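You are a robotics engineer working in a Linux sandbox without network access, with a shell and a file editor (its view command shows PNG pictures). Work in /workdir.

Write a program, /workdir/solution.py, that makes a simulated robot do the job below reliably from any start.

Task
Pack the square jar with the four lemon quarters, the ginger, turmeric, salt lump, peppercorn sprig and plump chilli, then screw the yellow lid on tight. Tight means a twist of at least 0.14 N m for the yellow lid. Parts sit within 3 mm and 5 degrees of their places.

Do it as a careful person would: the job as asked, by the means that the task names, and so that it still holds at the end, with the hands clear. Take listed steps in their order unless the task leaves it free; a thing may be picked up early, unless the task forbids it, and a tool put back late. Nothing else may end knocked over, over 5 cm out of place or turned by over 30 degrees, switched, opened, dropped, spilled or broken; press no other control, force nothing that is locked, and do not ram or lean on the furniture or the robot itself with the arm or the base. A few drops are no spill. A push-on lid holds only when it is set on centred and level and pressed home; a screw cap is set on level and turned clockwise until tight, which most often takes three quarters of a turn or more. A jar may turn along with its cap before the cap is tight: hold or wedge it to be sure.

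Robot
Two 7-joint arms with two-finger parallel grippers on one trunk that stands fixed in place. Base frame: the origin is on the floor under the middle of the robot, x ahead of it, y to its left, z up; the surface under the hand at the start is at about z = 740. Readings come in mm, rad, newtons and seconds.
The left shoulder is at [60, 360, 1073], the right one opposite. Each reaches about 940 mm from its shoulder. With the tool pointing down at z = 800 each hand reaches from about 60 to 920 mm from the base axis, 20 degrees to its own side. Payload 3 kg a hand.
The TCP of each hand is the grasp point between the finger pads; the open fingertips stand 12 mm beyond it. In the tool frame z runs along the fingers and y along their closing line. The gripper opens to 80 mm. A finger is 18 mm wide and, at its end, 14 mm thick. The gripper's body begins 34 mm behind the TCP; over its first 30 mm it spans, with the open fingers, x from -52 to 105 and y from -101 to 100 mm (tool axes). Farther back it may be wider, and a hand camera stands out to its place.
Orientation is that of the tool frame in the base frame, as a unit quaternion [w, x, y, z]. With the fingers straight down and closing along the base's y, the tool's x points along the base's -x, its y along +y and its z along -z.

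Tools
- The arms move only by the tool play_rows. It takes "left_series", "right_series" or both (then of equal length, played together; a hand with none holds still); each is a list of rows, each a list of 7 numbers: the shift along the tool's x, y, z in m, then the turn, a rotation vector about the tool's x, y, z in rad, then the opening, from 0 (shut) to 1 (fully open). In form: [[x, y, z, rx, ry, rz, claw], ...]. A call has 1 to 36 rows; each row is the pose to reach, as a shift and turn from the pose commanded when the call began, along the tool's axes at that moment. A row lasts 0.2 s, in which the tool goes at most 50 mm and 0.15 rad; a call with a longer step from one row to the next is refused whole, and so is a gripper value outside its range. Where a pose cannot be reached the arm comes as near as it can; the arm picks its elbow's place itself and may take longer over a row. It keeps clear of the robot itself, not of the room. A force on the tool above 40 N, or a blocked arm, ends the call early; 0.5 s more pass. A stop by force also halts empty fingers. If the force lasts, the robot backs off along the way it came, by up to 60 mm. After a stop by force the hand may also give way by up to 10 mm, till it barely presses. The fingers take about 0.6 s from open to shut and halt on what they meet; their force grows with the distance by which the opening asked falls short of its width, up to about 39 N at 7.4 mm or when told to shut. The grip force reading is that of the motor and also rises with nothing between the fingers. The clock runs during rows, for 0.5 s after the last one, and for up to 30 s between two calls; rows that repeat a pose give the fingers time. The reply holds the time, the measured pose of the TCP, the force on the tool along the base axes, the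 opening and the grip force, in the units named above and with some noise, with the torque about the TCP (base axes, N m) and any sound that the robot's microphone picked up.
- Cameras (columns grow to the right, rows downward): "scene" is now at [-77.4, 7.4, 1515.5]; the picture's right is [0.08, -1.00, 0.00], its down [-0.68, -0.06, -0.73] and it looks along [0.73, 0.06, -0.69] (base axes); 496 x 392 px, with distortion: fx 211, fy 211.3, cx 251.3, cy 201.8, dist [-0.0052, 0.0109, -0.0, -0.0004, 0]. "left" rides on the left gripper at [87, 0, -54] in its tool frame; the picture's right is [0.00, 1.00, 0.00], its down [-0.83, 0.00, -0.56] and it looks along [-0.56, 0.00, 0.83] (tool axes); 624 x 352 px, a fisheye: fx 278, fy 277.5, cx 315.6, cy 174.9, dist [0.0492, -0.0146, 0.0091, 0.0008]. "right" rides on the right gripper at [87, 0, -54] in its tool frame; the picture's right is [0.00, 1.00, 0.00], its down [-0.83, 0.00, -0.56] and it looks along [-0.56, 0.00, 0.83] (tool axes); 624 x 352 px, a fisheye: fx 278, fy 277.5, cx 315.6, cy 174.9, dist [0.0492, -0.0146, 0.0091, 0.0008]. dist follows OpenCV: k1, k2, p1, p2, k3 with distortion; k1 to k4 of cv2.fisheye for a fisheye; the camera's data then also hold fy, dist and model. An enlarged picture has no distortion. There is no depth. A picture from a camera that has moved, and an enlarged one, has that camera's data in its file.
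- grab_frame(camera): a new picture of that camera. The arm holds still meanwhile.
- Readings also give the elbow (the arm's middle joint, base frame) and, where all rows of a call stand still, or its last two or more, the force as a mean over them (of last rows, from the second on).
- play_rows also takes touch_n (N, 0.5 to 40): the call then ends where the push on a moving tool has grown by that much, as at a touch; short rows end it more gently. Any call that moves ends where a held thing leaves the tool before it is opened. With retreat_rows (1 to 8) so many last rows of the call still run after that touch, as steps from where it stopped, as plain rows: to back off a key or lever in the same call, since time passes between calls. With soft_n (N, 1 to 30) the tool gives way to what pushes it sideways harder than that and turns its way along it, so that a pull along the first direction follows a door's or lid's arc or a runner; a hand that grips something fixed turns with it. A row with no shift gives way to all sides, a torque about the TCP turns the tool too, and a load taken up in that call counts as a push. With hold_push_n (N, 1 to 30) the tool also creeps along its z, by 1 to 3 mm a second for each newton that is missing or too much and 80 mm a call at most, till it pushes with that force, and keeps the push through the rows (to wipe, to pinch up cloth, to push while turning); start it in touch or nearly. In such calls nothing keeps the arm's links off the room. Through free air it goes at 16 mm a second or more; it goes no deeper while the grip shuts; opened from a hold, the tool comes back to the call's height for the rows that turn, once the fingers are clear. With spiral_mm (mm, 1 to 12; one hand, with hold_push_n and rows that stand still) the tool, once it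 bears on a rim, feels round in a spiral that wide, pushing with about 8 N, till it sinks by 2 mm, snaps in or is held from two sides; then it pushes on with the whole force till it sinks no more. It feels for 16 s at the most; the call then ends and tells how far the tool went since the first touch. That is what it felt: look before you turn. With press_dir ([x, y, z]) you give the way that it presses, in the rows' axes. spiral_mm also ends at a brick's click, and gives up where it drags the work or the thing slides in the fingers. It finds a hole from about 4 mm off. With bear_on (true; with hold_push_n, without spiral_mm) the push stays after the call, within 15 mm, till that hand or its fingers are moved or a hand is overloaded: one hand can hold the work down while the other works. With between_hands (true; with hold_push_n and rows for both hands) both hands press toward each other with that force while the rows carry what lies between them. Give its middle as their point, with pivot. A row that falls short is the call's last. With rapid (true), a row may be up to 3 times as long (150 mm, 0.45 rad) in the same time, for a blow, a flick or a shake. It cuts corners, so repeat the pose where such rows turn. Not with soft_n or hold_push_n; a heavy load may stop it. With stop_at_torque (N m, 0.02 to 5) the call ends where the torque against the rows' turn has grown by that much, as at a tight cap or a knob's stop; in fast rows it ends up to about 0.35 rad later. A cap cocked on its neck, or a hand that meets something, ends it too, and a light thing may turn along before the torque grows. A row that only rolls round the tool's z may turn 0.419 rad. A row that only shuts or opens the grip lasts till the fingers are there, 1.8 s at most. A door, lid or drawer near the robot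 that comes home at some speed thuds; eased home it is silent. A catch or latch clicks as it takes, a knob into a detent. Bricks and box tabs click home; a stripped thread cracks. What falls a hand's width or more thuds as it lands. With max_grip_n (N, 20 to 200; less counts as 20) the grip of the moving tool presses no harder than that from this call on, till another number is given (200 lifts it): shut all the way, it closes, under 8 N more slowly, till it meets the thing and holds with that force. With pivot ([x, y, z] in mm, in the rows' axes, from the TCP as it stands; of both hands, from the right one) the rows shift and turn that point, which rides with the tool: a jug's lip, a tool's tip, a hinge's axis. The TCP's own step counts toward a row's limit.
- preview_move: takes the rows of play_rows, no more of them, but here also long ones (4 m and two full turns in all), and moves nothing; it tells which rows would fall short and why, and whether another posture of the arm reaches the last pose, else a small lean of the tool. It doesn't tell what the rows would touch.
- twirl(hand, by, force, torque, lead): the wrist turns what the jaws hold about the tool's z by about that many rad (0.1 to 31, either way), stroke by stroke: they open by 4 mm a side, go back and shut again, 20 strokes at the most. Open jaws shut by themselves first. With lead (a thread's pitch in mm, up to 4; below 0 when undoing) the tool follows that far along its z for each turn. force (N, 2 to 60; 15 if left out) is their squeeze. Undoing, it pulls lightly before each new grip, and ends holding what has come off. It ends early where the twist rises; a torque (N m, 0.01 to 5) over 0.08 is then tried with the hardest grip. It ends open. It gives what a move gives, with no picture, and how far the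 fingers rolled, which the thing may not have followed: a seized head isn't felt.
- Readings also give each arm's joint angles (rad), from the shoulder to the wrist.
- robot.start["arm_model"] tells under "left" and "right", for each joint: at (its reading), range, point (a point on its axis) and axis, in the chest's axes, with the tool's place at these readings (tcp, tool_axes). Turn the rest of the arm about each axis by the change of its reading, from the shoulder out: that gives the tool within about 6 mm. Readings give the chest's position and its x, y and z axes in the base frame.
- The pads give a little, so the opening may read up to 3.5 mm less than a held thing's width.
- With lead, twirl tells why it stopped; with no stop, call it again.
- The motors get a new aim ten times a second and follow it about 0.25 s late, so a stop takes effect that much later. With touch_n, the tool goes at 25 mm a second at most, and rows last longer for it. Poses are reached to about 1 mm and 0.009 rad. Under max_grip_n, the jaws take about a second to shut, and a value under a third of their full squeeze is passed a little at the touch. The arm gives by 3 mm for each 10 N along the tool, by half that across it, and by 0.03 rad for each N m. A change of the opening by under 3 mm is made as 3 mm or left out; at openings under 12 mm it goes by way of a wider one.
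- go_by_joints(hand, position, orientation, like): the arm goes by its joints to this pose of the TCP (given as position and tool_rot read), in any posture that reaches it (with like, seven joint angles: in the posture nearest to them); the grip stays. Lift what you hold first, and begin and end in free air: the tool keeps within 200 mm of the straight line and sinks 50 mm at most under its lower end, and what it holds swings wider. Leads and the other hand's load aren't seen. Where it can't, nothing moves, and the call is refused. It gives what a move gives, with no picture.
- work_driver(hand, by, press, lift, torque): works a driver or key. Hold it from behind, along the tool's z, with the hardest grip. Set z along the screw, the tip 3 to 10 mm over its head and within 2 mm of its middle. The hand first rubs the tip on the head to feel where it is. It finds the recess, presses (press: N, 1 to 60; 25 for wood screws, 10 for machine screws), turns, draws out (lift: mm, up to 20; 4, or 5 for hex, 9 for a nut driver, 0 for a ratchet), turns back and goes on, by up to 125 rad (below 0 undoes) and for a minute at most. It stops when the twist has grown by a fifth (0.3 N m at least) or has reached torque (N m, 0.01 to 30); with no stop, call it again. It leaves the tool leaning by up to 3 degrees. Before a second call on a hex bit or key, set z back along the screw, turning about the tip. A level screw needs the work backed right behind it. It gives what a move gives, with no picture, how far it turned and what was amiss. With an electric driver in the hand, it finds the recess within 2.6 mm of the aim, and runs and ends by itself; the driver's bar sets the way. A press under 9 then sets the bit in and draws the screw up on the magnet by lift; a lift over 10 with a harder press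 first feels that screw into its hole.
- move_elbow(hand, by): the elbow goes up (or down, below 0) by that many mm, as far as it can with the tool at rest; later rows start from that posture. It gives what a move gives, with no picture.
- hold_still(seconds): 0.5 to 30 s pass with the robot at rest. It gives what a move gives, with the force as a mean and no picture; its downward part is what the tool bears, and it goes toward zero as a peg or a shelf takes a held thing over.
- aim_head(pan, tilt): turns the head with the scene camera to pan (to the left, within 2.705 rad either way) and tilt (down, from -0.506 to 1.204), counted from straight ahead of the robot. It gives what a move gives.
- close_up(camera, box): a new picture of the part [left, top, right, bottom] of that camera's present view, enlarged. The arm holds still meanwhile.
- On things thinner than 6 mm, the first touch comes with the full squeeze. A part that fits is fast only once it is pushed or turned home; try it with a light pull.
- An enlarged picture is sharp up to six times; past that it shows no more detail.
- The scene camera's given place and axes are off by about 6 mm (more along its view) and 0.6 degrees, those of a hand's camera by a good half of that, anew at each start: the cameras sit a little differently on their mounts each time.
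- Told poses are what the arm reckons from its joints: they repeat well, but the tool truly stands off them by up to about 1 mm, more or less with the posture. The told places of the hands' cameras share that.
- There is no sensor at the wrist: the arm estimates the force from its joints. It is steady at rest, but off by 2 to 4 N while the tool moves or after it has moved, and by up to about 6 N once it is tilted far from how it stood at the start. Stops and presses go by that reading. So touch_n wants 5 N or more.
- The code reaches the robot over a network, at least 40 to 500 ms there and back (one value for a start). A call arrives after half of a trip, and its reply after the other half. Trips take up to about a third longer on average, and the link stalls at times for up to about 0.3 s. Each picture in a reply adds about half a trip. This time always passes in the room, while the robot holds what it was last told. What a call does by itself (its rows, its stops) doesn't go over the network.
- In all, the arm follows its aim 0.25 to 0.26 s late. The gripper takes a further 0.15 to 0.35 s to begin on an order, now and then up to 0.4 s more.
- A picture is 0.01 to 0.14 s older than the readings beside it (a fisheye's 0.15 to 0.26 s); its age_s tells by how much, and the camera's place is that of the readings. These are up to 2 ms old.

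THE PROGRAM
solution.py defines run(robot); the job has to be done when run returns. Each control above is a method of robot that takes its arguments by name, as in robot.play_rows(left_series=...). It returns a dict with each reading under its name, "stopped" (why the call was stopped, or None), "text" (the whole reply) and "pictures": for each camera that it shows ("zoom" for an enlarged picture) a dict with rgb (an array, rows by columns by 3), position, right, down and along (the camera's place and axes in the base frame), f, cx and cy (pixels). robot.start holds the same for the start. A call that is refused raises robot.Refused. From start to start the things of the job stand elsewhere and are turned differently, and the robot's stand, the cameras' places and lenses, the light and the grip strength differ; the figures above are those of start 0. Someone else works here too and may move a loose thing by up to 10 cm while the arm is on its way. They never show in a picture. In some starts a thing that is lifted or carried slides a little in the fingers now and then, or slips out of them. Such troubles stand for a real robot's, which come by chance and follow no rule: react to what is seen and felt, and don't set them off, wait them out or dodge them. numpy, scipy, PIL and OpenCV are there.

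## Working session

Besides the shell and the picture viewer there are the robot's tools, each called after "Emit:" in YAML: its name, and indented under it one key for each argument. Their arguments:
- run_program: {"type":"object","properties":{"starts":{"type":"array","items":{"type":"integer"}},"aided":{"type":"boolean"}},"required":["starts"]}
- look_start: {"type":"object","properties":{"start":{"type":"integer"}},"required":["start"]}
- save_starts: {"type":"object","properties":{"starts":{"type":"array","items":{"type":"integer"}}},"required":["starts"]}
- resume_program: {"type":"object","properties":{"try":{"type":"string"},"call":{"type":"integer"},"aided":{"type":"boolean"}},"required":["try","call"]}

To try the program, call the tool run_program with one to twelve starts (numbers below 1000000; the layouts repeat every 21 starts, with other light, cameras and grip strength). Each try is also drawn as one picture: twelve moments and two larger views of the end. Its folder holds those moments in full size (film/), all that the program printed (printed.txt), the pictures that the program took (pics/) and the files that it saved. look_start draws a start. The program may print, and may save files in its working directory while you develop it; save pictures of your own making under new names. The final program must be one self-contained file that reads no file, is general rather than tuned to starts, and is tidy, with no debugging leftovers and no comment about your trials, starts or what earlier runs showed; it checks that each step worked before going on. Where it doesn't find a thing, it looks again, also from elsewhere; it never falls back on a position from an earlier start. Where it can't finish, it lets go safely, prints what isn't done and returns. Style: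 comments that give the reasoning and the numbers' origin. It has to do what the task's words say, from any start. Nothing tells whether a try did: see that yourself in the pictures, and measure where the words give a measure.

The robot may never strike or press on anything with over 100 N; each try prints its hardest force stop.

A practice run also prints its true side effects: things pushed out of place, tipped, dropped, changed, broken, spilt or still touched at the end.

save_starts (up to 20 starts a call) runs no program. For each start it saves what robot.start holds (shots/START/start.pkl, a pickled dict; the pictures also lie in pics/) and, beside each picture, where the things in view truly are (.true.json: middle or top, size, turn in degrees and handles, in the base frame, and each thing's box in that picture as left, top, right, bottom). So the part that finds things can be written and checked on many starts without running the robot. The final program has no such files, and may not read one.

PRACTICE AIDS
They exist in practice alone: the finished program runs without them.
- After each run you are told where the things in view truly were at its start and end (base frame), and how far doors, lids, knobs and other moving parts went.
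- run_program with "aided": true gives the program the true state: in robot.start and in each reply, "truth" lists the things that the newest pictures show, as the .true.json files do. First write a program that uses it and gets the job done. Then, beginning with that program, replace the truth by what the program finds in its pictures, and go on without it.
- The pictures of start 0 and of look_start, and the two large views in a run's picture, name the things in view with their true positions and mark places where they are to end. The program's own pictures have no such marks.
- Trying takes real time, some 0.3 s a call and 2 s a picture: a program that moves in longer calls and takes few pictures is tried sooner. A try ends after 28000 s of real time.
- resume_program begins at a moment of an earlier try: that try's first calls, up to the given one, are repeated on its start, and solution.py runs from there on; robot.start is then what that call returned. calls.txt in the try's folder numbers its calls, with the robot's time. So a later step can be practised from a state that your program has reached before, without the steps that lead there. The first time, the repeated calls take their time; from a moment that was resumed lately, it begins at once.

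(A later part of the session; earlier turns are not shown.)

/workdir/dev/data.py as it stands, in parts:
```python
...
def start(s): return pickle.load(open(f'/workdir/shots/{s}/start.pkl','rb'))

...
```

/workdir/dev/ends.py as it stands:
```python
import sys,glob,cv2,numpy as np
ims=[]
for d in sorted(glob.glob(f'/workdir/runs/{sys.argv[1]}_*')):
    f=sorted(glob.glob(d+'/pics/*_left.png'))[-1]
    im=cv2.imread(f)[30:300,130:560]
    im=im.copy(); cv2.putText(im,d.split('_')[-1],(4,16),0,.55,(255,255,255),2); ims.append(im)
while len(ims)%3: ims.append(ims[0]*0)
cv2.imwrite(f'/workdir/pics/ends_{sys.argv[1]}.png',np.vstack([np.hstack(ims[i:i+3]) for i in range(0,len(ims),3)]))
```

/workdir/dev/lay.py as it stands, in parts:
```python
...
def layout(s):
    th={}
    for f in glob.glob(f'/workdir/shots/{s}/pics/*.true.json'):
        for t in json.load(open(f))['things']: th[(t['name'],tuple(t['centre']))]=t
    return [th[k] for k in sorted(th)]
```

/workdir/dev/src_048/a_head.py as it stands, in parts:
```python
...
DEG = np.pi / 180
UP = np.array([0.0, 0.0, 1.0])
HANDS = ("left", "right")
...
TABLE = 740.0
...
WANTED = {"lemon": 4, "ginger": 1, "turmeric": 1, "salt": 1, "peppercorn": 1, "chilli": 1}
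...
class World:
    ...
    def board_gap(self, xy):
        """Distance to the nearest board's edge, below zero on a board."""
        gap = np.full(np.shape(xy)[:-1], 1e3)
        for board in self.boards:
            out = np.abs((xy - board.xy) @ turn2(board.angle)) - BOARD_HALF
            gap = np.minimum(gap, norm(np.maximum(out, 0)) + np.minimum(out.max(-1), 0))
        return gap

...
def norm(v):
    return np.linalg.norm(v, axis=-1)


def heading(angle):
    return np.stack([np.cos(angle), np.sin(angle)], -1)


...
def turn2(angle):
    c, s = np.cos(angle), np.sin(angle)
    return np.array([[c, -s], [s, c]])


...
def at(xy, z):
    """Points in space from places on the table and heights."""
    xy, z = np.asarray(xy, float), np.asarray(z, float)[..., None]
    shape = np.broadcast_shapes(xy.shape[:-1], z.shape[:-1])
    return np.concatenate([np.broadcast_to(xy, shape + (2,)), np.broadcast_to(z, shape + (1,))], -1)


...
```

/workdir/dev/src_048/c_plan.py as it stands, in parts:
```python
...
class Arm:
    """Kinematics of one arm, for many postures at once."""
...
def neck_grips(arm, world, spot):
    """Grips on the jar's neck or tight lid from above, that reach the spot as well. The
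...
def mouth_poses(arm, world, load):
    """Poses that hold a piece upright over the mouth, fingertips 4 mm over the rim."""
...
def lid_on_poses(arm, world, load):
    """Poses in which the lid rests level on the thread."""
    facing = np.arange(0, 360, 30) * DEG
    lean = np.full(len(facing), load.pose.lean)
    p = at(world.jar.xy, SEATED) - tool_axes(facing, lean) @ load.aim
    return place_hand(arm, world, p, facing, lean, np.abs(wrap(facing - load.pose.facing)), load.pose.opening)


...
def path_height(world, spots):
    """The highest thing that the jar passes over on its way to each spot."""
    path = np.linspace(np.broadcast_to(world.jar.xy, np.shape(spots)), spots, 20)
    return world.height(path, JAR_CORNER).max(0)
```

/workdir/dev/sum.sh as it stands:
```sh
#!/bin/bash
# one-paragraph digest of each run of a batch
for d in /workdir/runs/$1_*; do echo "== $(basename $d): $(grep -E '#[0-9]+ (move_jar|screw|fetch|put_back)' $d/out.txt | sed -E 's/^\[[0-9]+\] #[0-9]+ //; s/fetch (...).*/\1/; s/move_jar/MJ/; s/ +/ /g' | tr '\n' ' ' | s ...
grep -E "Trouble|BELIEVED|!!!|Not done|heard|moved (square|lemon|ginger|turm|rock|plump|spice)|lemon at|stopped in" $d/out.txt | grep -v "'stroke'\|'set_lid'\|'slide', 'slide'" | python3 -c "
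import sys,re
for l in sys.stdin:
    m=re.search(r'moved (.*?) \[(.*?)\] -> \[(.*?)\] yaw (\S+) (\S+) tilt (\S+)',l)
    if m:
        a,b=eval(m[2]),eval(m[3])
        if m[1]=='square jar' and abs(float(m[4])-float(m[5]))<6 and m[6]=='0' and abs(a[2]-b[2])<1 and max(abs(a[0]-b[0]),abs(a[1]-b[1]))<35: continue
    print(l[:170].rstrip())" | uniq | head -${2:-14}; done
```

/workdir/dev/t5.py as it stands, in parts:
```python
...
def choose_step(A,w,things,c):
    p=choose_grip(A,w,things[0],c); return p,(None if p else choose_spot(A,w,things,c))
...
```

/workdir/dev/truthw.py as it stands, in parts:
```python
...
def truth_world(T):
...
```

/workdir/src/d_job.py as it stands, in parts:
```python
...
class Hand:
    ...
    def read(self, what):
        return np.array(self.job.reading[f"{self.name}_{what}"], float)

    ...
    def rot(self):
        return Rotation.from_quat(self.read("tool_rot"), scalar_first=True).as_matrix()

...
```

```bash
cd /workdir; python dev/ends.py 050; for d in runs/050_*; do echo $d $(cat $d/printed.txt | tr '\n' '|'); done | grep -v "tight.|$\|^runs/050_start[0-9]* The jar" ; for b in 043 047 048; do dev/sum.sh $b 4 | cut -c1-150 | grep -v "^==" | head -20; done; cat dev/t5.py; cat dev/t7.py
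```

```text
   [556] play_rows ['play', 'slide', 'seat'] stopped in row 20 (left hand): touch; the commanded pose now lies on t []
   [640] play_rows ['play', 'slide', 'seat'] stopped in row 21 (left hand): touch; the commanded pose now lies on t []
   [668] play_rows ['play', 'slide', 'seat'] stopped in row 18 (left hand): touch; the commanded pose now lies on t []
   [542] play_rows ['play', 'slide', 'seat'] stopped in row 21 (left hand): touch; the commanded pose now lies on t []
   [259] moved lemon board [810.0, 287.0, 745.0] -> [809.0, 283.0, 745.0] yaw -97.0 -97.0 tilt 0
   [596] play_rows ['play', 'slide', 'seat'] stopped in row 20 (left hand): touch; the commanded pose now lies on t []
   [518] play_rows ['play', 'slide', 'seat'] stopped in row 21 (left hand): touch; the commanded pose now lies on t []
   [535] play_rows ['play', 'slide', 'seat'] stopped in row 18 (left hand): touch; the commanded pose now lies on t []
   [562] moved square jar [769.0, 114.0, 804.0] -> [766.0, 118.0, 804.0] yaw -79.0 -64.0 tilt 0
   [736] moved square jar [766.0, 118.0, 804.0] -> [772.0, 118.0, 804.0] yaw -64.0 -77.0 tilt 0
   [409] moved ginger knob [820.0, 110.0, 776.0] -> [836.0, 124.0, 776.0] yaw 41.0 41.0 tilt 55
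Trouble: the fingers missed the lid
   [687] play_rows ['play', 'slide', 'seat'] stopped in row 21 (left hand): touch; the commanded pose now lies on t []
   [629] play_rows ['play', 'slide', 'seat'] stopped in row 22 (left hand): touch; the commanded pose now lies on t []
   [597] play_rows ['play', 'slide', 'seat'] stopped in row 17 (left hand): touch; the commanded pose now lies on t []
   [549] moved rock salt lump [766.0, 143.0, 782.0] -> [742.0, 129.0, 782.0] yaw -72.0 -72.0 tilt 70
   [549] moved ginger knob [760.0, 130.0, 762.0] -> [735.0, 116.0, 762.0] yaw -108.0 -107.0 tilt 75
   [613] play_rows ['play', 'slide', 'seat'] stopped in row 22 (left hand): touch; the commanded pose now lies on t []
   [593] play_rows ['play', 'slide', 'seat'] stopped in row 22 (left hand): touch; the commanded pose now lies on t []
       survey #8  jar 1.4/2 | lid 1.0 | chi 1.7 | lem 4.7 | pep 1.6 | sal 1.6 | tur 1.4 | gin 3.9 | lem 5.5 | lem 2.5 | lem 8.8 !!![906.4 347.1] board
       survey #12  jar 2.1/2 | lid 3.0 | tur 1.4 | gin 3.8 | sal 2.4 | pep 2.9 | chi 3.2 | lem 7.5 | lem 9.4 !!![905.9 347.4] | lem 9.0 !!![925.9 276.
       survey #15  jar 2.9/2 | lid 2.8 | gin 3.9 | tur 1.3 | sal 2.3 | pep 3.0 | chi 3.1 | lem 7.3 | lem 9.0 !!![906.3 347.4] | lem 8.8 !!![926.1 276.
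       survey #19  jar 2.8/2 | lid 3.0 | tur 0.9 | gin 4.5 | sal 2.7 | pep 2.9 | chi 3.5 | lem 9.5 !!![905.8 347.6] | lem 9.3 !!![925.7 277.2] boards 
Trouble: the lid is no longer there
Trouble: the lid is no longer there
       survey #8  jar 1.3/2 | lid 1.4 | chi 1.5 | lem 5.0 | pep 1.5 | sal 2.0 | tur 1.6 | gin 3.4 | lem 5.7 | lem 2.6 | lem 8.9 !!![906.4 347.2] board
       survey #12  jar 1.1/2 | lid 1.3 | gin 3.1 | tur 2.3 | sal 1.3 | pep 1.6 | chi 2.9 | lem 7.3 | lem 9.5 !!![905.8 347.2] | lem 9.6 !!![925.2 276.
       survey #15  jar 2.5/2 | lid 3.2 | gin 4.2 | tur 1.0 | sal 2.9 | pep 3.4 | chi 3.3 | lem 7.3 | lem 9.1 !!![906.3 347.6] | lem 8.9 !!![926.2 277.
       survey #19  jar 2.3/2 | lid 2.9 | gin 4.2 | tur 1.2 | sal 2.6 | pep 2.4 | chi 3.1 | lem 9.0 !!![906.3 347.2] | lem 8.7 !!![926.1 276.7] boards 
   [503] lemon at [793.0, 111.0, 754.0] tilt 120
Trouble: the fingers missed the lid
       survey #12  jar 3.0/8 | lid 0.3 | gin 4.1 | tur 1.0 | lem 5.5 | sal 4.6 | lem 6.9 | lem 8.0 !!![846.6 288.1] | chi 4.1 | pep 4.5 boards ['0.11'
       survey #20  jar 3.5/8 | lid 0.9 | gin 3.2 | tur 1.5 | sal 3.5 | lem 8.2 !!![846.4 288.1] | chi 4.0 | pep 4.4 boards ['0.13', '0.05'] jar 0.54
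   [332] moved rock salt lump [775.0, -47.0, 759.0] -> [777.0, -49.0, 759.0] yaw -131.0 -130.0 tilt 0
import pickle,time,sys
from multiprocessing import Pool
sys.path.insert(0,'/workdir/dev')
from lay import layout
exec(open('/workdir/src/a_head.py').read()+open('/workdir/src/c_plan.py').read()+open('/workdir/dev/truthw.py').read())
np.set_printoptions(precision=0,suppress=True,linewidth=160)
def choose_step(A,w,things,c):
    p=choose_grip(A,w,things[0],c); return p,(None if p else choose_spot(A,w,things,c))
def do(s):
    t0=time.process_time()
    d=pickle.load(open(f'/workdir/shots/{s}/start.pkl','rb')); A={h:Arm(h,d) for h in HANDS}
    w=truth_world(layout(s)); out=['%d %s %.0f:'%(s,w.jar.xy,w.jar.angle/DEG)]
    for _ in range(16):
        things=sorted(w.pieces,key=lambda p:(list(WANTED).index(p.name),p.xy[0]))+[w.lid]
        pose,spot=choose_step(A,w,things,False); t=things[0]
        if not pose and spot is None: pose,spot=choose_step(A,w,things,True); out.append('cramped')
        if spot is not None: out.append('JAR%s+%d'%(spot,path_height(w,spot)-TABLE)); w.jar.xy=spot; continue
        out.append(t.name[0] if pose else 'FAIL')
        if t is w.lid:
            out.append('lean %.0f hold %s'%(pose.lean/DEG,[round(p.facing/DEG) for p in holding_poses(A['right'],w,w.jar.xy)])); break
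        w.pieces=[p for p in w.pieces if p is not t]
    return ' '.join(out)+' cpu %.0f'%(time.process_time()-t0)
if __name__=='__main__':
    with Pool(2) as p: print('\n'.join(p.map(do,range(21),1)))
exec(open('/workdir/dev/t5.py').read().split('def do(')[0])
def do(a):
    s,k=a; rng=np.random.default_rng(s*100+k)
    d=pickle.load(open(f'/workdir/shots/{s}/start.pkl','rb')); A={h:Arm(h,d) for h in HANDS}
    w=truth_world(layout(s)); w.pieces=[]; home=w.jar.xy.copy()
    while True:
        xy=w.lid.xy+heading(rng.uniform(0,7))*rng.uniform(60,100)
        if norm(xy-home)>72 and xy[0]>560 and (k%2 or w.board_gap(xy)>25): break
    w.lid.xy=xy; w.lid.floor=float(w.floor(xy)); out=['%d lid %s gap %.0f jar %s d %.0f:'%(s,xy,w.board_gap(xy),home,norm(xy-home))]
    for _ in range(4):
        pose,spot=choose_step(A,w,[w.lid],False)
        if spot is not None: out.append('JAR %.0f +%d'%(norm(spot-home),path_height(w,spot)-TABLE)); w.jar.xy=spot; continue
        if not pose: out.append('FAIL'); break
        load=type('L',(),dict(pose=pose,aim=pose.rot.T@(-16*UP)))
        out.append('lean %.0f on %d'%(pose.lean/DEG,len(lid_on_poses(A['left'],w,load))))
        if norm(w.jar.xy-home)>38: w.capped=True; w.lid=None; out.append('back %d'%sum(len(neck_grips(a,w,home)) for a in A.values()))
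        break
    return ' '.join(out)
if __name__=='__main__':
    with Pool(2) as p: R=p.map(do,[(s,k) for s in range(21) for k in range(8)],1)
    open('/workdir/dev/t7.txt','w').write('\n'.join(R))
```

View /workdir/pics/ends_050.png

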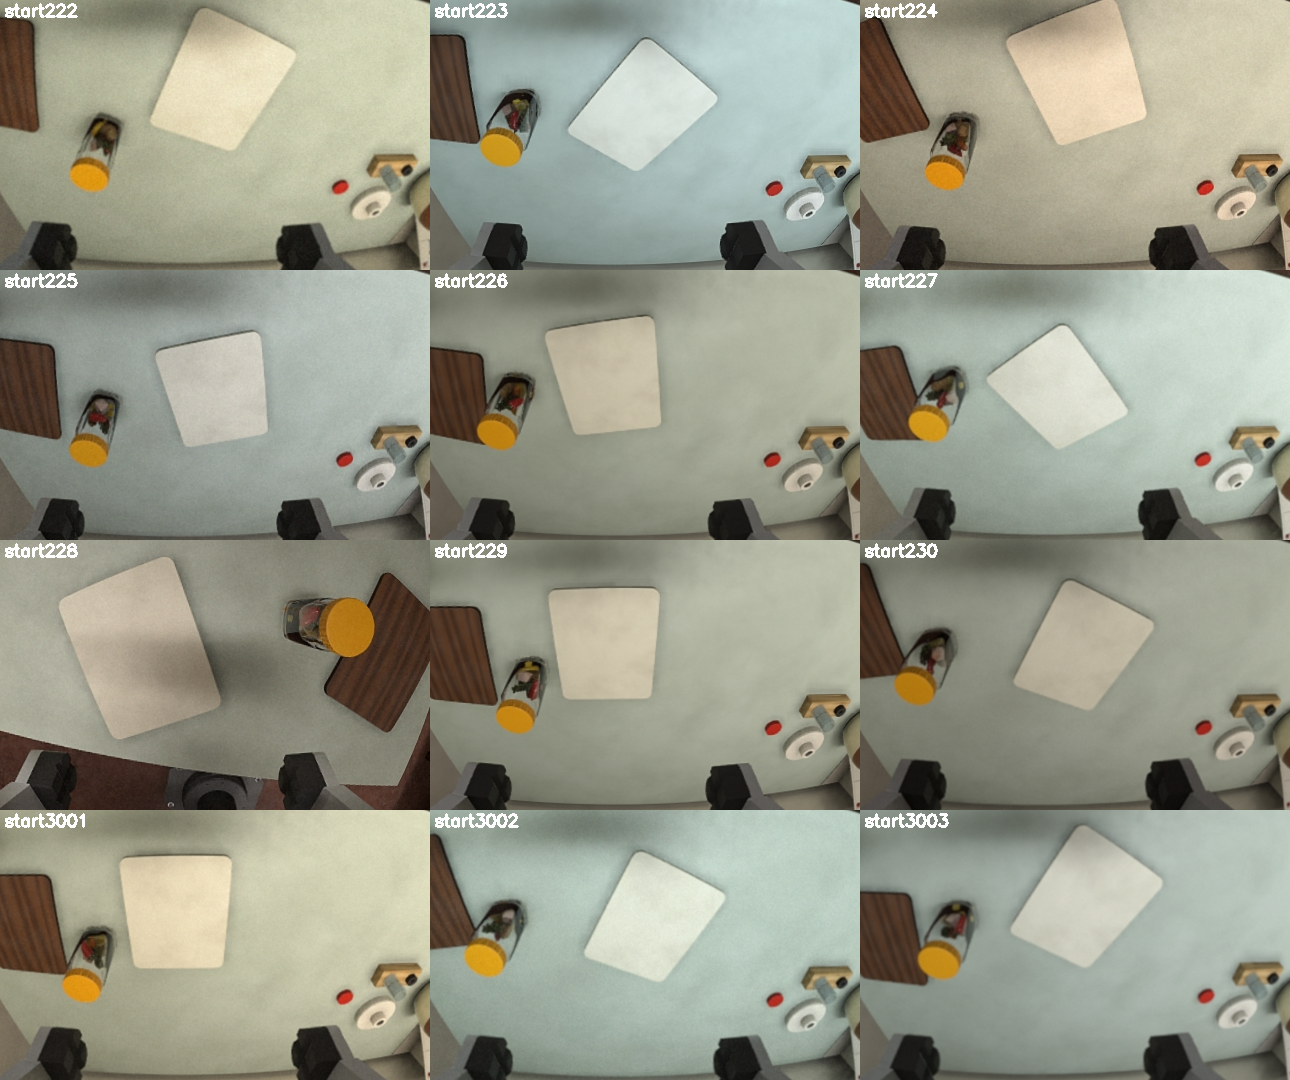

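```bash
cd /workdir; cat dev/lay.py | head -30; cat dev/truthw.py; python - <<'E'
import sys; sys.path.insert(0,'/workdir/dev')
from lay import layout
exec(open('/workdir/src/a_head.py').read()+open('/workdir/src/c_plan.py').read()+open('/workdir/dev/truthw.py').read())
np.set_printoptions(precision=0,suppress=True,linewidth=160)
for s in range(21):
    w=truth_world(layout(s))
    print(s,w.jar.xy,round(w.jar.angle/DEG),w.lid.xy,[(b.name[:4],b.xy,round(b.angle/DEG)) for b in w.boards],'gaps jar %.0f lid %.0f jl %.0f'%(w.board_gap(w.jar.xy),w.board_gap(w.lid.xy),norm(w.jar.xy-w.lid.xy)))
E
```

```text
import json,glob
def layout(s):
    th={}
    for f in glob.glob(f'/workdir/shots/{s}/pics/*.true.json'):
        for t in json.load(open(f))['things']: th[(t['name'],tuple(t['centre']))]=t
    return [th[k] for k in sorted(th)]
KINDS={'lemon quarter':('lemon',45,18),'ginger knob':('ginger',35,20),'turmeric finger':('turmeric',38,15),'rock salt lump':('salt',23,22),'peppercorn sprig':('peppercorn',45,15),'plump chilli':('chilli',38,16)}
def truth_world(T):
    w=World(); g=lambda n:[t for t in T if t['name']==n]
    for n,src,dy in (('lemon board','lemon quarter',-43.5),('spice board','rock salt lump',35)):
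        if g(n): t=g(n)[0]; w.boards.append(Thing(n,np.array(t['centre'][:2],float),TABLE,(t['yaw']+90)*DEG))
        elif g(src): w.boards.append(Thing(n,np.mean([t['centre'][:2] for t in g(src)],0),TABLE,(np.mean([t['yaw'] for t in g(src)])+dy+90)*DEG))
    for t in T:
        xy=np.array(t['centre'][:2],float)
        if t['name']=='square jar': w.jar=Thing('jar',xy,float(w.floor(xy)),t['yaw']*DEG)
        elif t['name']=='yellow lid': w.lid=Thing('lid',xy,t['centre'][2]-8.,0,59,59)
        elif t['name'] in KINDS:
            n,l,wd=KINDS[t['name']]; w.pieces.append(Thing(n,xy,float(w.floor(xy)),(t['yaw']+45)*DEG,l,wd))
    if w.lid and w.lid.floor>850 and norm(w.lid.xy-w.jar.xy)<5 and w.lid.floor<875: w.capped=True
    if w.lid and w.lid.floor>800: w.lid=None
    return w
0 [752. 125.] -89 [637. 146.] [('lemo', array([739., 334.]), -32), ('spic', array([805., -55.]), -7)] gaps jar 86 lid 124 jl 117
1 [808.  74.] -70 [647.  57.] [('lemo', array([753., 331.]), -18), ('spic', array([817., -81.]), 0)] gaps jar 70 lid 80 jl 162
2 [825. 120.] -107 [682.  97.] [('lemo', array([879., 293.]), 20), ('spic', array([696., -62.]), 10)] gaps jar 59 lid 74 jl 145
3 [763. 105.] -70 [627. 135.] [('lemo', array([777., 298.]), 5), ('spic', array([751., -88.]), 2)] gaps jar 106 lid 84 jl 139
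4 [750. 123.] -96 [660. 147.] [('lemo', array([727., 299.]), 6), ('spic', array([799., -52.]), 10)] gaps jar 92 lid 59 jl 93
5 [774. 111.] -91 [640. 120.] [('lemo', array([761., 267.]), 7), ('spic', array([698., -55.]), 6)] gaps jar 71 lid 54 jl 134
6 [795. 125.] -102 [663.  93.] [('lemo', array([732., 327.]), 13), ('spic', array([750., -74.]), -5)] gaps jar 117 lid 74 jl 136
7 [776. 138.] -83 [660. 120.] [('lemo', array([767., 322.]), 27), ('spic', array([689., -29.]), -1)] gaps jar 83 lid 63 jl 117
8 [797. 115.] -68 [707. 123.] [('lemo', array([732., 300.]), -30), ('spic', array([744., -55.]), -15)] gaps jar 58 lid 77 jl 90
9 [776.  99.] -121 [652. 173.] [('lemo', array([716., 330.]), -11), ('spic', array([804., -77.]), 0)] gaps jar 91 lid 81 jl 144
10 [769. 114.] -79 [646. 114.] [('lemo', array([807., 282.]), -7), ('spic', array([722., -38.]), 3)] gaps jar 64 lid 71 jl 123
11 [830. 101.] -112 [719.  47.] [('lemo', array([789., 310.]), -14), ('spic', array([738., -93.]), 0)] gaps jar 108 lid 55 jl 123
12 [804. 135.] -114 [698. 154.] [('lemo', array([725., 332.]), -22), ('spic', array([688., -63.]), -13)] gaps jar 77 lid 90 jl 108
13 [742.  93.] -86 [618.  95.] [('lemo', array([770., 311.]), -38), ('spic', array([715., -69.]), -8)] gaps jar 79 lid 65 jl 124
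14 [798. 123.] -94 [636. 156.] [('lemo', array([709., 328.]), 23), ('spic', array([709., -45.]), 12)] gaps jar 62 lid 51 jl 165
15 [807. 104.] -102 [705. 124.] [('lemo', array([792., 320.]), 13), ('spic', array([774., -54.]), -13)] gaps jar 76 lid 73 jl 104
16 [773. 101.] -100 [693. 108.] [('lemo', array([765., 254.]), 8), ('spic', array([796., -58.]), -12)] gaps jar 66 lid 50 jl 80
17 [777.  89.] -80 [644.  94.] [('lemo', array([792., 294.]), 37), ('spic', array([798., -63.]), 2)] gaps jar 68 lid 86 jl 133
18 [794. 133.] -79 [679. 147.] [('lemo', array([706., 329.]), 29), ('spic', array([776., -59.]), -18)] gaps jar 103 lid 61 jl 116
19 [801. 110.] -90 [696. 116.] [('lemo', array([763., 255.]), 0), ('spic', array([775., -47.]), -6)] gaps jar 60 lid 54 jl 105
20 [745.  89.] -86 [632. 129.] [('lemo', array([769., 326.]), -25), ('spic', array([708., -83.]), 5)] gaps jar 83 lid 133 jl 120
```

```bash
cd /workdir; cat > dev/t9.py <<'E'
exec(open('/workdir/dev/t5.py').read().split('def do(')[0])
import copy
W0=truth_world(layout(0))
def synth(k):
    rng=np.random.default_rng(k); U=rng.uniform
    while True:
        w=copy.deepcopy(W0)
        new=[(np.array([U(690,890),U(245,345)]),U(-40,40)*DEG),(np.array([U(675,830),U(-100,-25)]),U(-20,20)*DEG)]
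        for b,(xy,a) in zip(w.boards,new):
            for p in w.pieces:
                if (p.name=='lemon')==(b.name[0]=='l'):
                    p.xy=xy+turn2(a-b.angle)@(p.xy-b.xy); p.angle+=a-b.angle
            b.xy,b.angle=xy,a
        w.jar.xy=np.array([U(735,840),U(65,145)]); w.jar.angle=U(-125,-60)*DEG
        w.lid.xy=np.array([U(610,725),U(40,180)])
        if w.board_gap(w.jar.xy)>50 and w.board_gap(w.lid.xy)>45 and norm(w.jar.xy-w.lid.xy)>75: return w
def do(s):
    t0=time.process_time()
    d=pickle.load(open(f'/workdir/shots/{1000+s%100}/start.pkl','rb')); A={h:Arm(h,d) for h in HANDS}
    w=synth(s); home=w.jar.xy.copy(); out=['%d %s %.0f L%s %.0f:'%(s,w.jar.xy,w.jar.angle/DEG,w.boards[0].xy,w.boards[0].angle/DEG)]
    for _ in range(18):
        things=sorted(w.pieces,key=lambda p:(list(WANTED).index(p.name),p.xy[0]))+[w.lid]
        pose,spot=choose_step(A,w,things,False); t=things[0]
        if not pose and spot is None: pose,spot=choose_step(A,w,things,True); out.append('cramped')
        if spot is not None: out.append('JAR%.0f+%d'%(norm(spot-w.jar.xy),path_height(w,spot)-TABLE)); w.jar.xy=spot; continue
        out.append(t.name[0] if pose else 'FAIL')
        if pose:
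            aim=-16*UP if t is w.lid else at(heading(pose.facing)*(t.length-t.width)/3,t.floor+8-pose.p[2])
            load=type('L',(),dict(pose=pose,thing=t,aim=pose.rot.T@aim))
            if t is not w.lid:
                m=mouth_poses(A[pose.hand],w,load)
                if not m: out.append('NOMOUTH')
                elif t.length>30 and (pose.lean-m[0].lean)<45*DEG: out.append('flat%.0f'%((pose.lean-m[0].lean)/DEG))
        if t is w.lid:
            if pose: out.append('lean %.0f on %d'%(pose.lean/DEG,len(lid_on_poses(A['left'],w,load))))
            if norm(w.jar.xy-home)>38: w.capped=True; w.lid=None; out.append('back %d'%sum(len(neck_grips(a,w,home)) for a in A.values()))
            break
        w.pieces=[p for p in w.pieces if p is not t]
    return ' '.join(out)+' cpu %.0f'%(time.process_time()-t0)
if __name__=='__main__':
    with Pool(2) as p, open('/workdir/dev/t9.txt','w') as f:
        for r in p.imap(do,range(int(sys.argv[1]),int(sys.argv[2]))): print(r,file=f,flush=True)
E
export OMP_NUM_THREADS=1 OPENBLAS_NUM_THREADS=1; nohup python dev/t9.py 0 200 > dev/t9.log 2>&1 &
sleep 60; cat dev/t9.log dev/t9.txt
```

```text
0 [792.  89.] -98 L[691. 331.] -37: l l l l g t s p c l lean 0 on 12 cpu 2
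1 [822.  98.] -89 L[792. 340.] -28: l l l l g t s p c JAR17+0 l lean 0 on 12 cpu 5
2 [781. 136.] -85 L[860. 309.] -7: l l l l g t s p c l lean -24 on 8 cpu 2
3 [785.  78.] -77 L[707. 269.] 24: l l l l g t s JAR6+0 p c l lean 0 on 12 cpu 4
4 [819.  79.] -68 L[879. 296.] 38: l l l l g t s p c JAR20+0 l lean 0 on 12 cpu 6
5 [778.  69.] -122 L[851. 326.] 1: l l l l g t s p c l lean -24 on 7 cpu 2
6 [750. 100.] -87 L[727. 295.] 21: l l l l g t s p c l lean 0 on 12 cpu 2
7 [736. 131.] -73 L[815. 335.] 22: l l l l g t s p c l lean -12 on 12 cpu 3
8 [782. 106.] -88 L[765. 295.] 20: l l l l g t s p c l lean 0 on 12 cpu 2
9 [792. 114.] -86 L[734. 317.] -34: l l l l g t s p c l lean 0 on 12 cpu 2
10 [770. 119.] -115 L[751. 342.] 1: l l l l g t s p c l lean 0 on 12 cpu 2
11 [826.  75.] -95 L[801. 293.] -12: l l l l g t s p c JAR27+0 l lean 0 on 12 cpu 4
12 [778.  83.] -73 L[875. 333.] -35: l l l l g t s JAR36+0 p c l lean -24 on 9 cpu 5
13 [837.  74.] -110 L[886. 299.] 19: l l l l g t s JAR38+0 p c l lean 0 on 12 cpu 4
14 [815. 122.] -95 L[856. 281.] 16: l l l l g t s p c JAR15+0 l lean 0 on 12 cpu 3
15 [810.  93.] -95 L[829. 327.] -12: l l l l g t s p c JAR10+0 l lean 0 on 12 cpu 4
16 [806. 112.] -120 L[802. 286.] -29: l l l l g t s p c l lean 0 on 12 cpu 2
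17 [780. 114.] -77 L[859. 261.] 5: l l l l g t s p c l lean 0 on 12 cpu 3
18 [806. 115.] -84 L[837. 336.] 31: l l l l g t s p c l lean 0 on 12 cpu 2
19 [817. 108.] -105 L[774. 338.] -18: l l l l g t s p c JAR9+0 l lean 0 on 12 cpu 4
20 [831.  72.] -116 L[800. 258.] 16: l l l l g t s JAR43+0 p c l lean 0 on 12 back 12 cpu 3
21 [754. 141.] -103 L[824. 344.] -23: l l l l g t s p c l lean -12 on 12 cpu 2
22 [793. 118.] -123 L[831. 331.] 18: l l l l g t s p c l lean -24 on 7 cpu 2
23 [801. 126.] -70 L[798. 330.] 35: l l l l g t s p c JAR10+0 l lean -24 on 7 cpu 4
24 [821.  80.] -108 L[866. 277.] 18: l l l l g t s p c JAR22+0 l lean 0 on 12 cpu 4
25 [766.  97.] -113 L[825. 301.] 0: l l l l g t s JAR11+0 p c l lean -24 on 8 cpu 3
26 [824.  92.] -66 L[758. 341.] 2: l l l l g t s p c JAR23+0 l lean 0 on 12 cpu 5
27 [794.  65.] -60 L[698. 331.] -22: l l l l g t s p c l lean 0 on 12 cpu 2
28 [827. 141.] -90 L[860. 333.] 21: l l l l g t s p c JAR28+0 l lean 0 on 12 cpu 5
29 [776.  95.] -123 L[700. 296.] 2: l l l l g t s p c l lean 0 on 12 cpu 2
30 [813. 106.] -68 L[819. 335.] -9: l l l l g t s p c JAR6+0 l lean 0 on 12 cpu 7
```

Emit:
run_program:
  starts: [4001,4002,4003,4004,4005,4006,4007,4008,4009,4010,4011,4012]

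```text
start 4001: the program ran to its end; ended at 748 s after 344 calls; force stops 0; side effects: none; picture: runs/051_start4001/film.png
truly, at the start (base frame, mm): square jar middle [830.0, 101.0, 804.0], turned -112.0 degrees; lemon quarter middle [755.0, 361.0, 759.0], turned -69.0 degrees; lemon quarter middle [729.0, 285.0, 759.0], turned -44.0 degrees; lemon quarter middle [848.0, 332.0, 759.0], turned -52.0 degrees; lemon quarter middle [823.0, 262.0, 759.0], turned -77.0 degrees; ginger knob middle [673.0, -52.0, 759.0], turned -50.0 degrees; turmeric finger middle [678.0, -136.0, 758.0], turned -35.0 degrees; rock salt lump middle [738.0, -94.0, 759.0], turned -125.0 degrees; peppercorn sprig middle [796.0, -48.0, 757.0], turned -40.0 degrees; plump chilli middle [798.0, -145.0, 757.0], turned -42.0 degrees; yellow lid middle [719.0, 47.0, 748.0], turned -95.0 degrees; spice board middle [738.0, -93.0, 745.0], turned -90.0 degrees
truly, at the end (base frame, mm): square jar middle [811.0, 108.0, 804.0], turned -115.0 degrees; yellow lid middle [811.0, 108.0, 863.0], turned -97.0 degrees
The jar is packed and its lid is tight.

start 4002: the program ran to its end; ended at 701 s after 315 calls; force stops 0; side effects: none; picture: runs/051_start4002/film.png
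truly, at the start (base frame, mm): square jar middle [804.0, 135.0, 804.0], turned -114.0 degrees; lemon quarter middle [696.0, 382.0, 759.0], turned -77.0 degrees; lemon quarter middle [659.0, 311.0, 759.0], turned -52.0 degrees; lemon quarter middle [784.0, 341.0, 759.0], turned -60.0 degrees; lemon quarter middle [748.0, 274.0, 759.0], turned -85.0 degrees; ginger knob middle [634.0, -8.0, 759.0], turned -63.0 degrees; turmeric finger middle [620.0, -90.0, 758.0], turned -48.0 degrees; rock salt lump middle [687.0, -64.0, 759.0], turned -138.0 degrees; peppercorn sprig middle [755.0, -32.0, 757.0], turned -53.0 degrees; plump chilli middle [734.0, -127.0, 757.0], turned -56.0 degrees; yellow lid middle [698.0, 154.0, 748.0], turned -84.0 degrees; lemon board middle [725.0, 332.0, 745.0], turned -112.0 degrees; spice board middle [688.0, -63.0, 745.0], turned -103.0 degrees
truly, at the end (base frame, mm): square jar middle [806.0, 135.0, 804.0], turned -116.0 degrees; yellow lid middle [806.0, 135.0, 863.0], turned -100.0 degrees
The jar is packed and its lid is tight.

start 4003: the program ran to its end; ended at 764 s after 332 calls; force stops 0; side effects: none; picture: runs/051_start4003/film.png
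truly, at the start (base frame, mm): square jar middle [742.0, 93.0, 804.0], turned -86.0 degrees; lemon quarter middle [755.0, 367.0, 759.0], turned -93.0 degrees; lemon quarter middle [700.0, 309.0, 759.0], turned -68.0 degrees; lemon quarter middle [828.0, 304.0, 759.0], turned -76.0 degrees; lemon quarter middle [777.0, 249.0, 759.0], turned -101.0 degrees; ginger knob middle [655.0, -19.0, 759.0], turned -58.0 degrees; turmeric finger middle [649.0, -103.0, 758.0], turned -43.0 degrees; rock salt lump middle [714.0, -70.0, 759.0], turned -133.0 degrees; peppercorn sprig middle [778.0, -32.0, 757.0], turned -48.0 degrees; plump chilli middle [767.0, -128.0, 757.0], turned -50.0 degrees; yellow lid middle [618.0, 95.0, 748.0], turned -67.0 degrees; spice board middle [715.0, -69.0, 745.0], turned -98.0 degrees
truly, at the end (base frame, mm): square jar middle [746.0, 108.0, 804.0], turned -91.0 degrees; yellow lid middle [746.0, 108.0, 863.0], turned -87.0 degrees
The jar is packed and its lid is tight.

start 4004: the program ran to its end; ended at 645 s after 313 calls; force stops 0; side effects: none; picture: runs/051_start4004/film.png
truly, at the start (base frame, mm): square jar middle [798.0, 123.0, 804.0], turned -94.0 degrees; lemon quarter middle [653.0, 343.0, 759.0], turned -32.0 degrees; lemon quarter middle [677.0, 266.0, 759.0], turned -7.0 degrees; lemon quarter middle [744.0, 376.0, 759.0], turned -15.0 degrees; lemon quarter middle [767.0, 304.0, 759.0], turned -40.0 degrees; ginger knob middle [637.0, -19.0, 759.0], turned -38.0 degrees; turmeric finger middle [659.0, -100.0, 758.0], turned -23.0 degrees; rock salt lump middle [709.0, -47.0, 759.0], turned -113.0 degrees; peppercorn sprig middle [757.0, 11.0, 757.0], turned -28.0 degrees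; plump chilli middle [778.0, -84.0, 757.0], turned -31.0 degrees; yellow lid middle [636.0, 155.0, 748.0], turned -93.0 degrees; lemon board middle [709.0, 328.0, 745.0], turned -67.0 degrees; spice board middle [709.0, -46.0, 745.0], turned -78.0 degrees
truly, at the end (base frame, mm): square jar middle [799.0, 120.0, 804.0], turned -106.0 degrees; yellow lid middle [799.0, 120.0, 863.0], turned -106.0 degrees; lemon board middle [709.0, 328.0, 745.0], turned -67.0 degrees
The jar is packed and its lid is tight.

start 4005: the program ran to its end; ended at 821 s after 337 calls; force stops 0; side effects: none; picture: runs/051_start4005/film.png
truly, at the start (base frame, mm): square jar middle [807.0, 104.0, 804.0], turned -102.0 degrees; lemon quarter middle [739.0, 351.0, 759.0], turned -42.0 degrees; lemon quarter middle [749.0, 271.0, 759.0], turned -17.0 degrees; lemon quarter middle [834.0, 367.0, 759.0], turned -25.0 degrees; lemon quarter middle [844.0, 292.0, 759.0], turned -50.0 degrees; ginger knob middle [719.0, 0.0, 759.0], turned -63.0 degrees; turmeric finger middle [706.0, -82.0, 758.0], turned -48.0 degrees; rock salt lump middle [773.0, -55.0, 759.0], turned -138.0 degrees; peppercorn sprig middle [840.0, -22.0, 757.0], turned -53.0 degrees; plump chilli middle [821.0, -117.0, 757.0], turned -55.0 degrees; yellow lid middle [705.0, 124.0, 748.0], turned -129.0 degrees; spice board middle [774.0, -54.0, 745.0], turned -103.0 degrees
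truly, at the end (base frame, mm): square jar middle [801.0, 125.0, 804.0], turned -106.0 degrees; yellow lid middle [801.0, 125.0, 863.0], turned -148.0 degrees
The jar is packed and its lid is tight.

start 4006: the program ran to its end; ended at 707 s after 321 calls; force stops 0; side effects: none; picture: runs/051_start4006/film.png
truly, at the start (base frame, mm): square jar middle [773.0, 101.0, 804.0], turned -100.0 degrees; lemon quarter middle [715.0, 288.0, 759.0], turned -47.0 degrees; lemon quarter middle [719.0, 208.0, 759.0], turned -22.0 degrees; lemon quarter middle [811.0, 298.0, 759.0], turned -30.0 degrees; lemon quarter middle [815.0, 223.0, 759.0], turned -55.0 degrees; ginger knob middle [740.0, -5.0, 759.0], turned -62.0 degrees; turmeric finger middle [728.0, -88.0, 758.0], turned -47.0 degrees; rock salt lump middle [795.0, -59.0, 759.0], turned -137.0 degrees; peppercorn sprig middle [862.0, -26.0, 757.0], turned -52.0 degrees; plump chilli middle [844.0, -121.0, 757.0], turned -54.0 degrees; yellow lid middle [693.0, 108.0, 748.0], turned -86.0 degrees; lemon board middle [765.0, 260.0, 745.0], turned -82.0 degrees
truly, at the end (base frame, mm): square jar middle [776.0, 101.0, 804.0], turned -102.0 degrees; yellow lid middle [776.0, 101.0, 863.0], turned -102.0 degrees
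The jar is packed and its lid is tight.

start 4007: the program ran to its end; ended at 744 s after 339 calls; force stops 0; side effects: none; picture: runs/051_start4007/film.png
truly, at the start (base frame, mm): square jar middle [777.0, 89.0, 804.0], turned -80.0 degrees; lemon quarter middle [734.0, 295.0, 759.0], turned -18.0 degrees; lemon quarter middle [776.0, 227.0, 759.0], turned 7.0 degrees; lemon quarter middle [814.0, 349.0, 759.0], turned -1.0 degrees; lemon quarter middle [854.0, 285.0, 759.0], turned -26.0 degrees; ginger knob middle [731.0, -25.0, 759.0], turned -48.0 degrees; turmeric finger middle [740.0, -108.0, 758.0], turned -33.0 degrees; rock salt lump middle [798.0, -64.0, 759.0], turned -123.0 degrees; peppercorn sprig middle [855.0, -16.0, 757.0], turned -38.0 degrees; plump chilli middle [860.0, -112.0, 757.0], turned -40.0 degrees; yellow lid middle [644.0, 94.0, 748.0], turned -78.0 degrees; lemon board middle [792.0, 295.0, 745.0], turned -53.0 degrees; spice board middle [798.0, -63.0, 745.0], turned -88.0 degrees
truly, at the end (base frame, mm): square jar middle [767.0, 106.0, 804.0], turned -82.0 degrees; yellow lid middle [767.0, 106.0, 863.0], turned -80.0 degrees
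The jar is packed and its lid is tight.

start 4008: the program ran to its end; ended at 743 s after 341 calls; force stops 0; side effects: none; picture: runs/051_start4008/film.png
truly, at the start (base frame, mm): square jar middle [794.0, 133.0, 804.0], turned -79.0 degrees; lemon quarter middle [649.0, 337.0, 759.0], turned -26.0 degrees; lemon quarter middle [681.0, 263.0, 759.0], turned -1.0 degrees; lemon quarter middle [735.0, 380.0, 759.0], turned -9.0 degrees; lemon quarter middle [766.0, 311.0, 759.0], turned -34.0 degrees; ginger knob middle [726.0, 0.0, 759.0], turned -68.0 degrees; turmeric finger middle [706.0, -81.0, 758.0], turned -53.0 degrees; rock salt lump middle [775.0, -60.0, 759.0], turned -143.0 degrees; peppercorn sprig middle [845.0, -33.0, 757.0], turned -58.0 degrees; plump chilli middle [818.0, -126.0, 757.0], turned -60.0 degrees; yellow lid middle [679.0, 147.0, 748.0], turned -82.0 degrees; spice board middle [776.0, -59.0, 745.0], turned -108.0 degrees
truly, at the end (base frame, mm): square jar middle [793.0, 116.0, 804.0], turned -82.0 degrees; yellow lid middle [793.0, 116.0, 863.0], turned -99.0 degrees; lemon board middle [706.0, 329.0, 745.0], turned -61.0 degrees
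The jar is packed and its lid is tight.

start 4009: the program ran to its end; ended at 747 s after 362 calls; force stops 0; side effects: none; picture: runs/051_start4009/film.png
truly, at the start (base frame, mm): square jar middle [801.0, 111.0, 804.0], turned -90.0 degrees; lemon quarter middle [717.0, 290.0, 759.0], turned -55.0 degrees; lemon quarter middle [709.0, 210.0, 759.0], turned -30.0 degrees; lemon quarter middle [813.0, 286.0, 759.0], turned -38.0 degrees; lemon quarter middle [806.0, 211.0, 759.0], turned -63.0 degrees; ginger knob middle [715.0, 1.0, 759.0], turned -56.0 degrees; turmeric finger middle [712.0, -83.0, 758.0], turned -41.0 degrees; rock salt lump middle [775.0, -47.0, 759.0], turned -131.0 degrees; peppercorn sprig middle [838.0, -7.0, 757.0], turned -46.0 degrees; plump chilli middle [830.0, -103.0, 757.0], turned -48.0 degrees; yellow lid middle [696.0, 117.0, 748.0], turned -82.0 degrees; lemon board middle [763.0, 255.0, 745.0], turned -90.0 degrees; spice board middle [776.0, -46.0, 745.0], turned -96.0 degrees
truly, at the end (base frame, mm): square jar middle [793.0, 114.0, 804.0], turned -93.0 degrees; yellow lid middle [793.0, 114.0, 863.0], turned -103.0 degrees
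The jar is packed and its lid is tight.

start 4010: the program ran to its end; ended at 639 s after 311 calls; force stops 0; side effects: none; picture: runs/051_start4010/film.png
truly, at the start (base frame, mm): square jar middle [745.0, 89.0, 804.0], turned -86.0 degrees; lemon quarter middle [746.0, 382.0, 759.0], turned -80.0 degrees; lemon quarter middle [705.0, 313.0, 759.0], turned -55.0 degrees; lemon quarter middle [831.0, 337.0, 759.0], turned -63.0 degrees; lemon quarter middle [793.0, 272.0, 759.0], turned -88.0 degrees; ginger knob middle [639.0, -48.0, 759.0], turned -45.0 degrees; turmeric finger middle [652.0, -131.0, 758.0], turned -30.0 degrees; rock salt lump middle [707.0, -84.0, 759.0], turned -120.0 degrees; peppercorn sprig middle [761.0, -32.0, 757.0], turned -35.0 degrees; plump chilli middle [772.0, -128.0, 757.0], turned -37.0 degrees; yellow lid middle [632.0, 129.0, 748.0], turned -110.0 degrees; spice board middle [708.0, -83.0, 745.0], turned -85.0 degrees; lemon board middle [773.0, 331.0, 745.0], turned -115.0 degrees
truly, at the end (base frame, mm): square jar middle [747.0, 89.0, 804.0], turned -88.0 degrees; yellow lid middle [747.0, 89.0, 863.0], turned -128.0 degrees
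The jar is packed and its lid is tight.

start 4011: the program ran to its end; ended at 781 s after 326 calls; force stops 0; side effects: none; picture: runs/051_start4011/film.png
truly, at the start (base frame, mm): square jar middle [752.0, 125.0, 804.0], turned -89.0 degrees; lemon quarter middle [719.0, 389.0, 759.0], turned -87.0 degrees; lemon quarter middle [670.0, 325.0, 759.0], turned -62.0 degrees; lemon quarter middle [798.0, 333.0, 759.0], turned -70.0 degrees; lemon quarter middle [752.0, 274.0, 759.0], turned -95.0 degrees; ginger knob middle [745.0, -6.0, 759.0], turned -57.0 degrees; turmeric finger middle [740.0, -90.0, 758.0], turned -42.0 degrees; rock salt lump middle [804.0, -56.0, 759.0], turned -132.0 degrees; peppercorn sprig middle [868.0, -17.0, 757.0], turned -47.0 degrees; plump chilli middle [858.0, -113.0, 757.0], turned -49.0 degrees; yellow lid middle [637.0, 147.0, 748.0], turned -103.0 degrees; lemon board middle [739.0, 335.0, 745.0], turned -122.0 degrees
truly, at the end (base frame, mm): square jar middle [757.0, 126.0, 804.0], turned -92.0 degrees; yellow lid middle [757.0, 126.0, 863.0], turned -105.0 degrees
The jar is packed and its lid is tight.

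start 4012: the program ran to its end; ended at 821 s after 367 calls; force stops 0; side effects: none; picture: runs/051_start4012/film.png
truly, at the start (base frame, mm): square jar middle [808.0, 74.0, 804.0], turned -70.0 degrees; lemon quarter middle [720.0, 379.0, 759.0], turned -73.0 degrees; lemon quarter middle [688.0, 305.0, 759.0], turned -48.0 degrees; lemon quarter middle [810.0, 345.0, 759.0], turned -56.0 degrees; lemon quarter middle [781.0, 275.0, 759.0], turned -81.0 degrees; ginger knob middle [752.0, -40.0, 759.0], turned -50.0 degrees; turmeric finger middle [757.0, -123.0, 758.0], turned -35.0 degrees; rock salt lump middle [817.0, -82.0, 759.0], turned -125.0 degrees; peppercorn sprig middle [876.0, -36.0, 757.0], turned -40.0 degrees; plump chilli middle [877.0, -133.0, 757.0], turned -43.0 degrees; yellow lid middle [647.0, 57.0, 748.0], turned -63.0 degrees; spice board middle [817.0, -81.0, 745.0], turned -90.0 degrees; lemon board middle [753.0, 331.0, 745.0], turned -108.0 degrees
truly, at the end (base frame, mm): square jar middle [810.0, 105.0, 804.0], turned -74.0 degrees; yellow lid middle [810.0, 105.0, 863.0], turned -68.0 degrees
The jar is packed and its lid is tight.
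```

```bash
cd /workdir; python dev/ends.py 051; wc -l dev/t9.txt; cat dev/t9.log; grep -E "FAIL|NOMOUTH|cramped|flat|back 0|on 0|\+[1-9]" dev/t9.txt | cut -c1-170; grep -c "lean -24\|lean 24" dev/t9.txt; grep -h "   fetch\|fetch lid" runs/04[378]*/out.txt | cut -c1-140 | awk '{$1="";$2="";print}' | head -5; sed -n 1,60p dev/aid.py | cut -c1-200
```

```text
200 dev/t9.txt
31 [808. 120.] -69 L[817. 305.] 13: l l l l g t s cramped FAIL c JAR39+0 l lean 0 on 12 back 13 cpu 12
64 [817. 120.] -88 L[801. 314.] -36: l l l l g t s cramped p c JAR18+0 l lean 0 on 12 cpu 6
73 [825.  79.] -70 L[789. 275.] -19: l l l l g t s cramped p c JAR48+0 l lean 0 on 12 back 12 cpu 8
107 [749. 118.] -113 L[701. 279.] 8: l l l l g t s cramped FAIL c l lean 0 on 12 cpu 8
135 [830. 105.] -68 L[800. 273.] 32: l l l l g t s cramped p c JAR23+0 l lean 0 on 12 cpu 7
182 [797. 120.] -68 L[743. 322.] 27: l l l l g t s cramped p c l lean 0 on 12 cpu 5
17
  15.4 force 13.1
  15.4 force 11.6
  15.4 force 13.3
  15.0 force 10.0
  20.0 force 16.6

# ======== development log (truth is only compared, never used)
import pickle, sys, time as _time
LOG=[]; TRUTH={}
np.set_printoptions(precision=1,suppress=True,linewidth=200)
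def inside(t):
    j=TRUTH.get('square jar')
    return j and np.hypot(*(np.array(t['centre'])-j[0]['centre'])[:2])<30 and t['centre'][2]<845
def note_truth(job,reply):
    T=reply.get('truth')
    if T is None: return
    for n in {t['name'] for t in T}:
        new=[t for t in T if t['name']==n]
        if n!='lemon quarter':
            o=TRUTH.get(n)
            if o and not (n in KINDS and inside(new[0])) and np.linalg.norm(np.array(o[0]['centre'])-new[0]['centre'])>2.5 and (not job.load or KINDS.get(n,('lid',))[0]!=job.load.thing.name):
                print('   [%.0f] moved'%job.reading['time_s'],n,o[0]['centre'],'->',new[0]['centre'],'yaw',o[0]['yaw'],new[0]['yaw'],'tilt',new[0]['tilt'])
            TRUTH[n]=new
        else:
            old=TRUTH.get(n,[])
            for t in new:
                if len(old)==4 and not inside(t) and min(np.linalg.norm(np.array(o['centre'])-t['centre']) for o in old)>2.5 and not job.load: print('   [%.0f] lemon at'%job.reading['time_s'],t['centr
            TRUTH[n]=new
def err(t):
    n={'jar':'square jar','lid':'yellow lid',**{v[0]:k for k,v in KINDS.items()}}[t.name]
    if n not in TRUTH: return '%s %s'%(t.name[:3],t.xy)
    c=min(TRUTH[n],key=lambda c:norm(c['centre'][:2]-t.xy)); e=norm(c['centre'][:2]-t.xy)
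    return '%s %.1f'%(t.name[:3],e)+('/%.0f'%(wrap(t.angle-c['yaw']*DEG,np.pi/2)/DEG) if t.name=='jar' else '')+(' !!!%s'%t.xy if e>8 else '')
_call=Job.call
def call(self,control,**kw):
    r=_call(self,control,**kw)
    ex=[l for l in r['text'].split('\n') if 'heard' in l or 'reach' in l]
    names=[];f=sys._getframe(1)
    while f and len(names)<5: names.append(f.f_code.co_name); f=f.f_back
    if r['stopped'] or (ex and not(ex==['heard: thud'] and 'drop_in' in names and 'grip' in names)): print('   [%.0f]'%r.get('time_s',0),control,names[1:4],(r['stopped'] or '').replace('the force on t
    if control in('grab_frame','close_up'):
        note_truth(self,r)
        for k,pic in r['pictures'].items():
            pic=dict(pic); pic['rgb']=cv2.imencode('.png',np.ascontiguousarray(pic['rgb']))[1]; h=self.hands[kw['camera']]
            LOG.append(dict(pic=pic,cam=kw['camera'],kind=k,tags=names,truth=r.get('truth'),all={k:list(v) for k,v in TRUTH.items()},reading={k:v for k,v in self.reading.items() if k not in('pictures'
    return r
Job.call=call
def wrapm(name,before=None,after=None):
    f=getattr(Job,name)
    def g(self,*a):
        if before: print('[%.0f] #%d'%(self.reading['time_s'],len(LOG)),name,*before(self,*a))
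        r=f(self,*a)
        if after: print('      ',name,*after(self,r,*a))
        return r
    setattr(Job,name,g)
wrapm('fetch',lambda s,t,p:(t.name,t.xy,p.hand,'facing %.0f lean %.0f cost %.1f'%(p.facing/DEG,p.lean/DEG,p.cost)),lambda s,r,t,p:('width',s.hands[p.hand].width,'force',s.hands[p.hand].read('gripper_f
wrapm('move_jar',lambda s,spot:(s.world.jar.xy,spot))
wrapm('put_back',lambda s:())
wrapm('screw',lambda s:())
wrapm('calibrate',None,lambda s,r:[(h.mount,h.tilt/DEG) for h in s.hands.values()])
wrapm('confirm',None,lambda s,r,v,t:(err(r),'doubt %.2f'%r.doubt,'BELIEVED'*(r is t)))
wrapm('survey',None,lambda s,r:('#%d'%len(LOG),'capped'*s.world.capped,' | '.join(err(t) for t in [s.world.jar,s.world.lid]+s.world.pieces if t),'boards',['%.2f'%b.doubt for b in s.world.boards],'jar 
_slide=Hand.slide
def slide(self,p,rot=None,step=30.0,**k):
    r=_slide(self,p,rot,step,**k)
```

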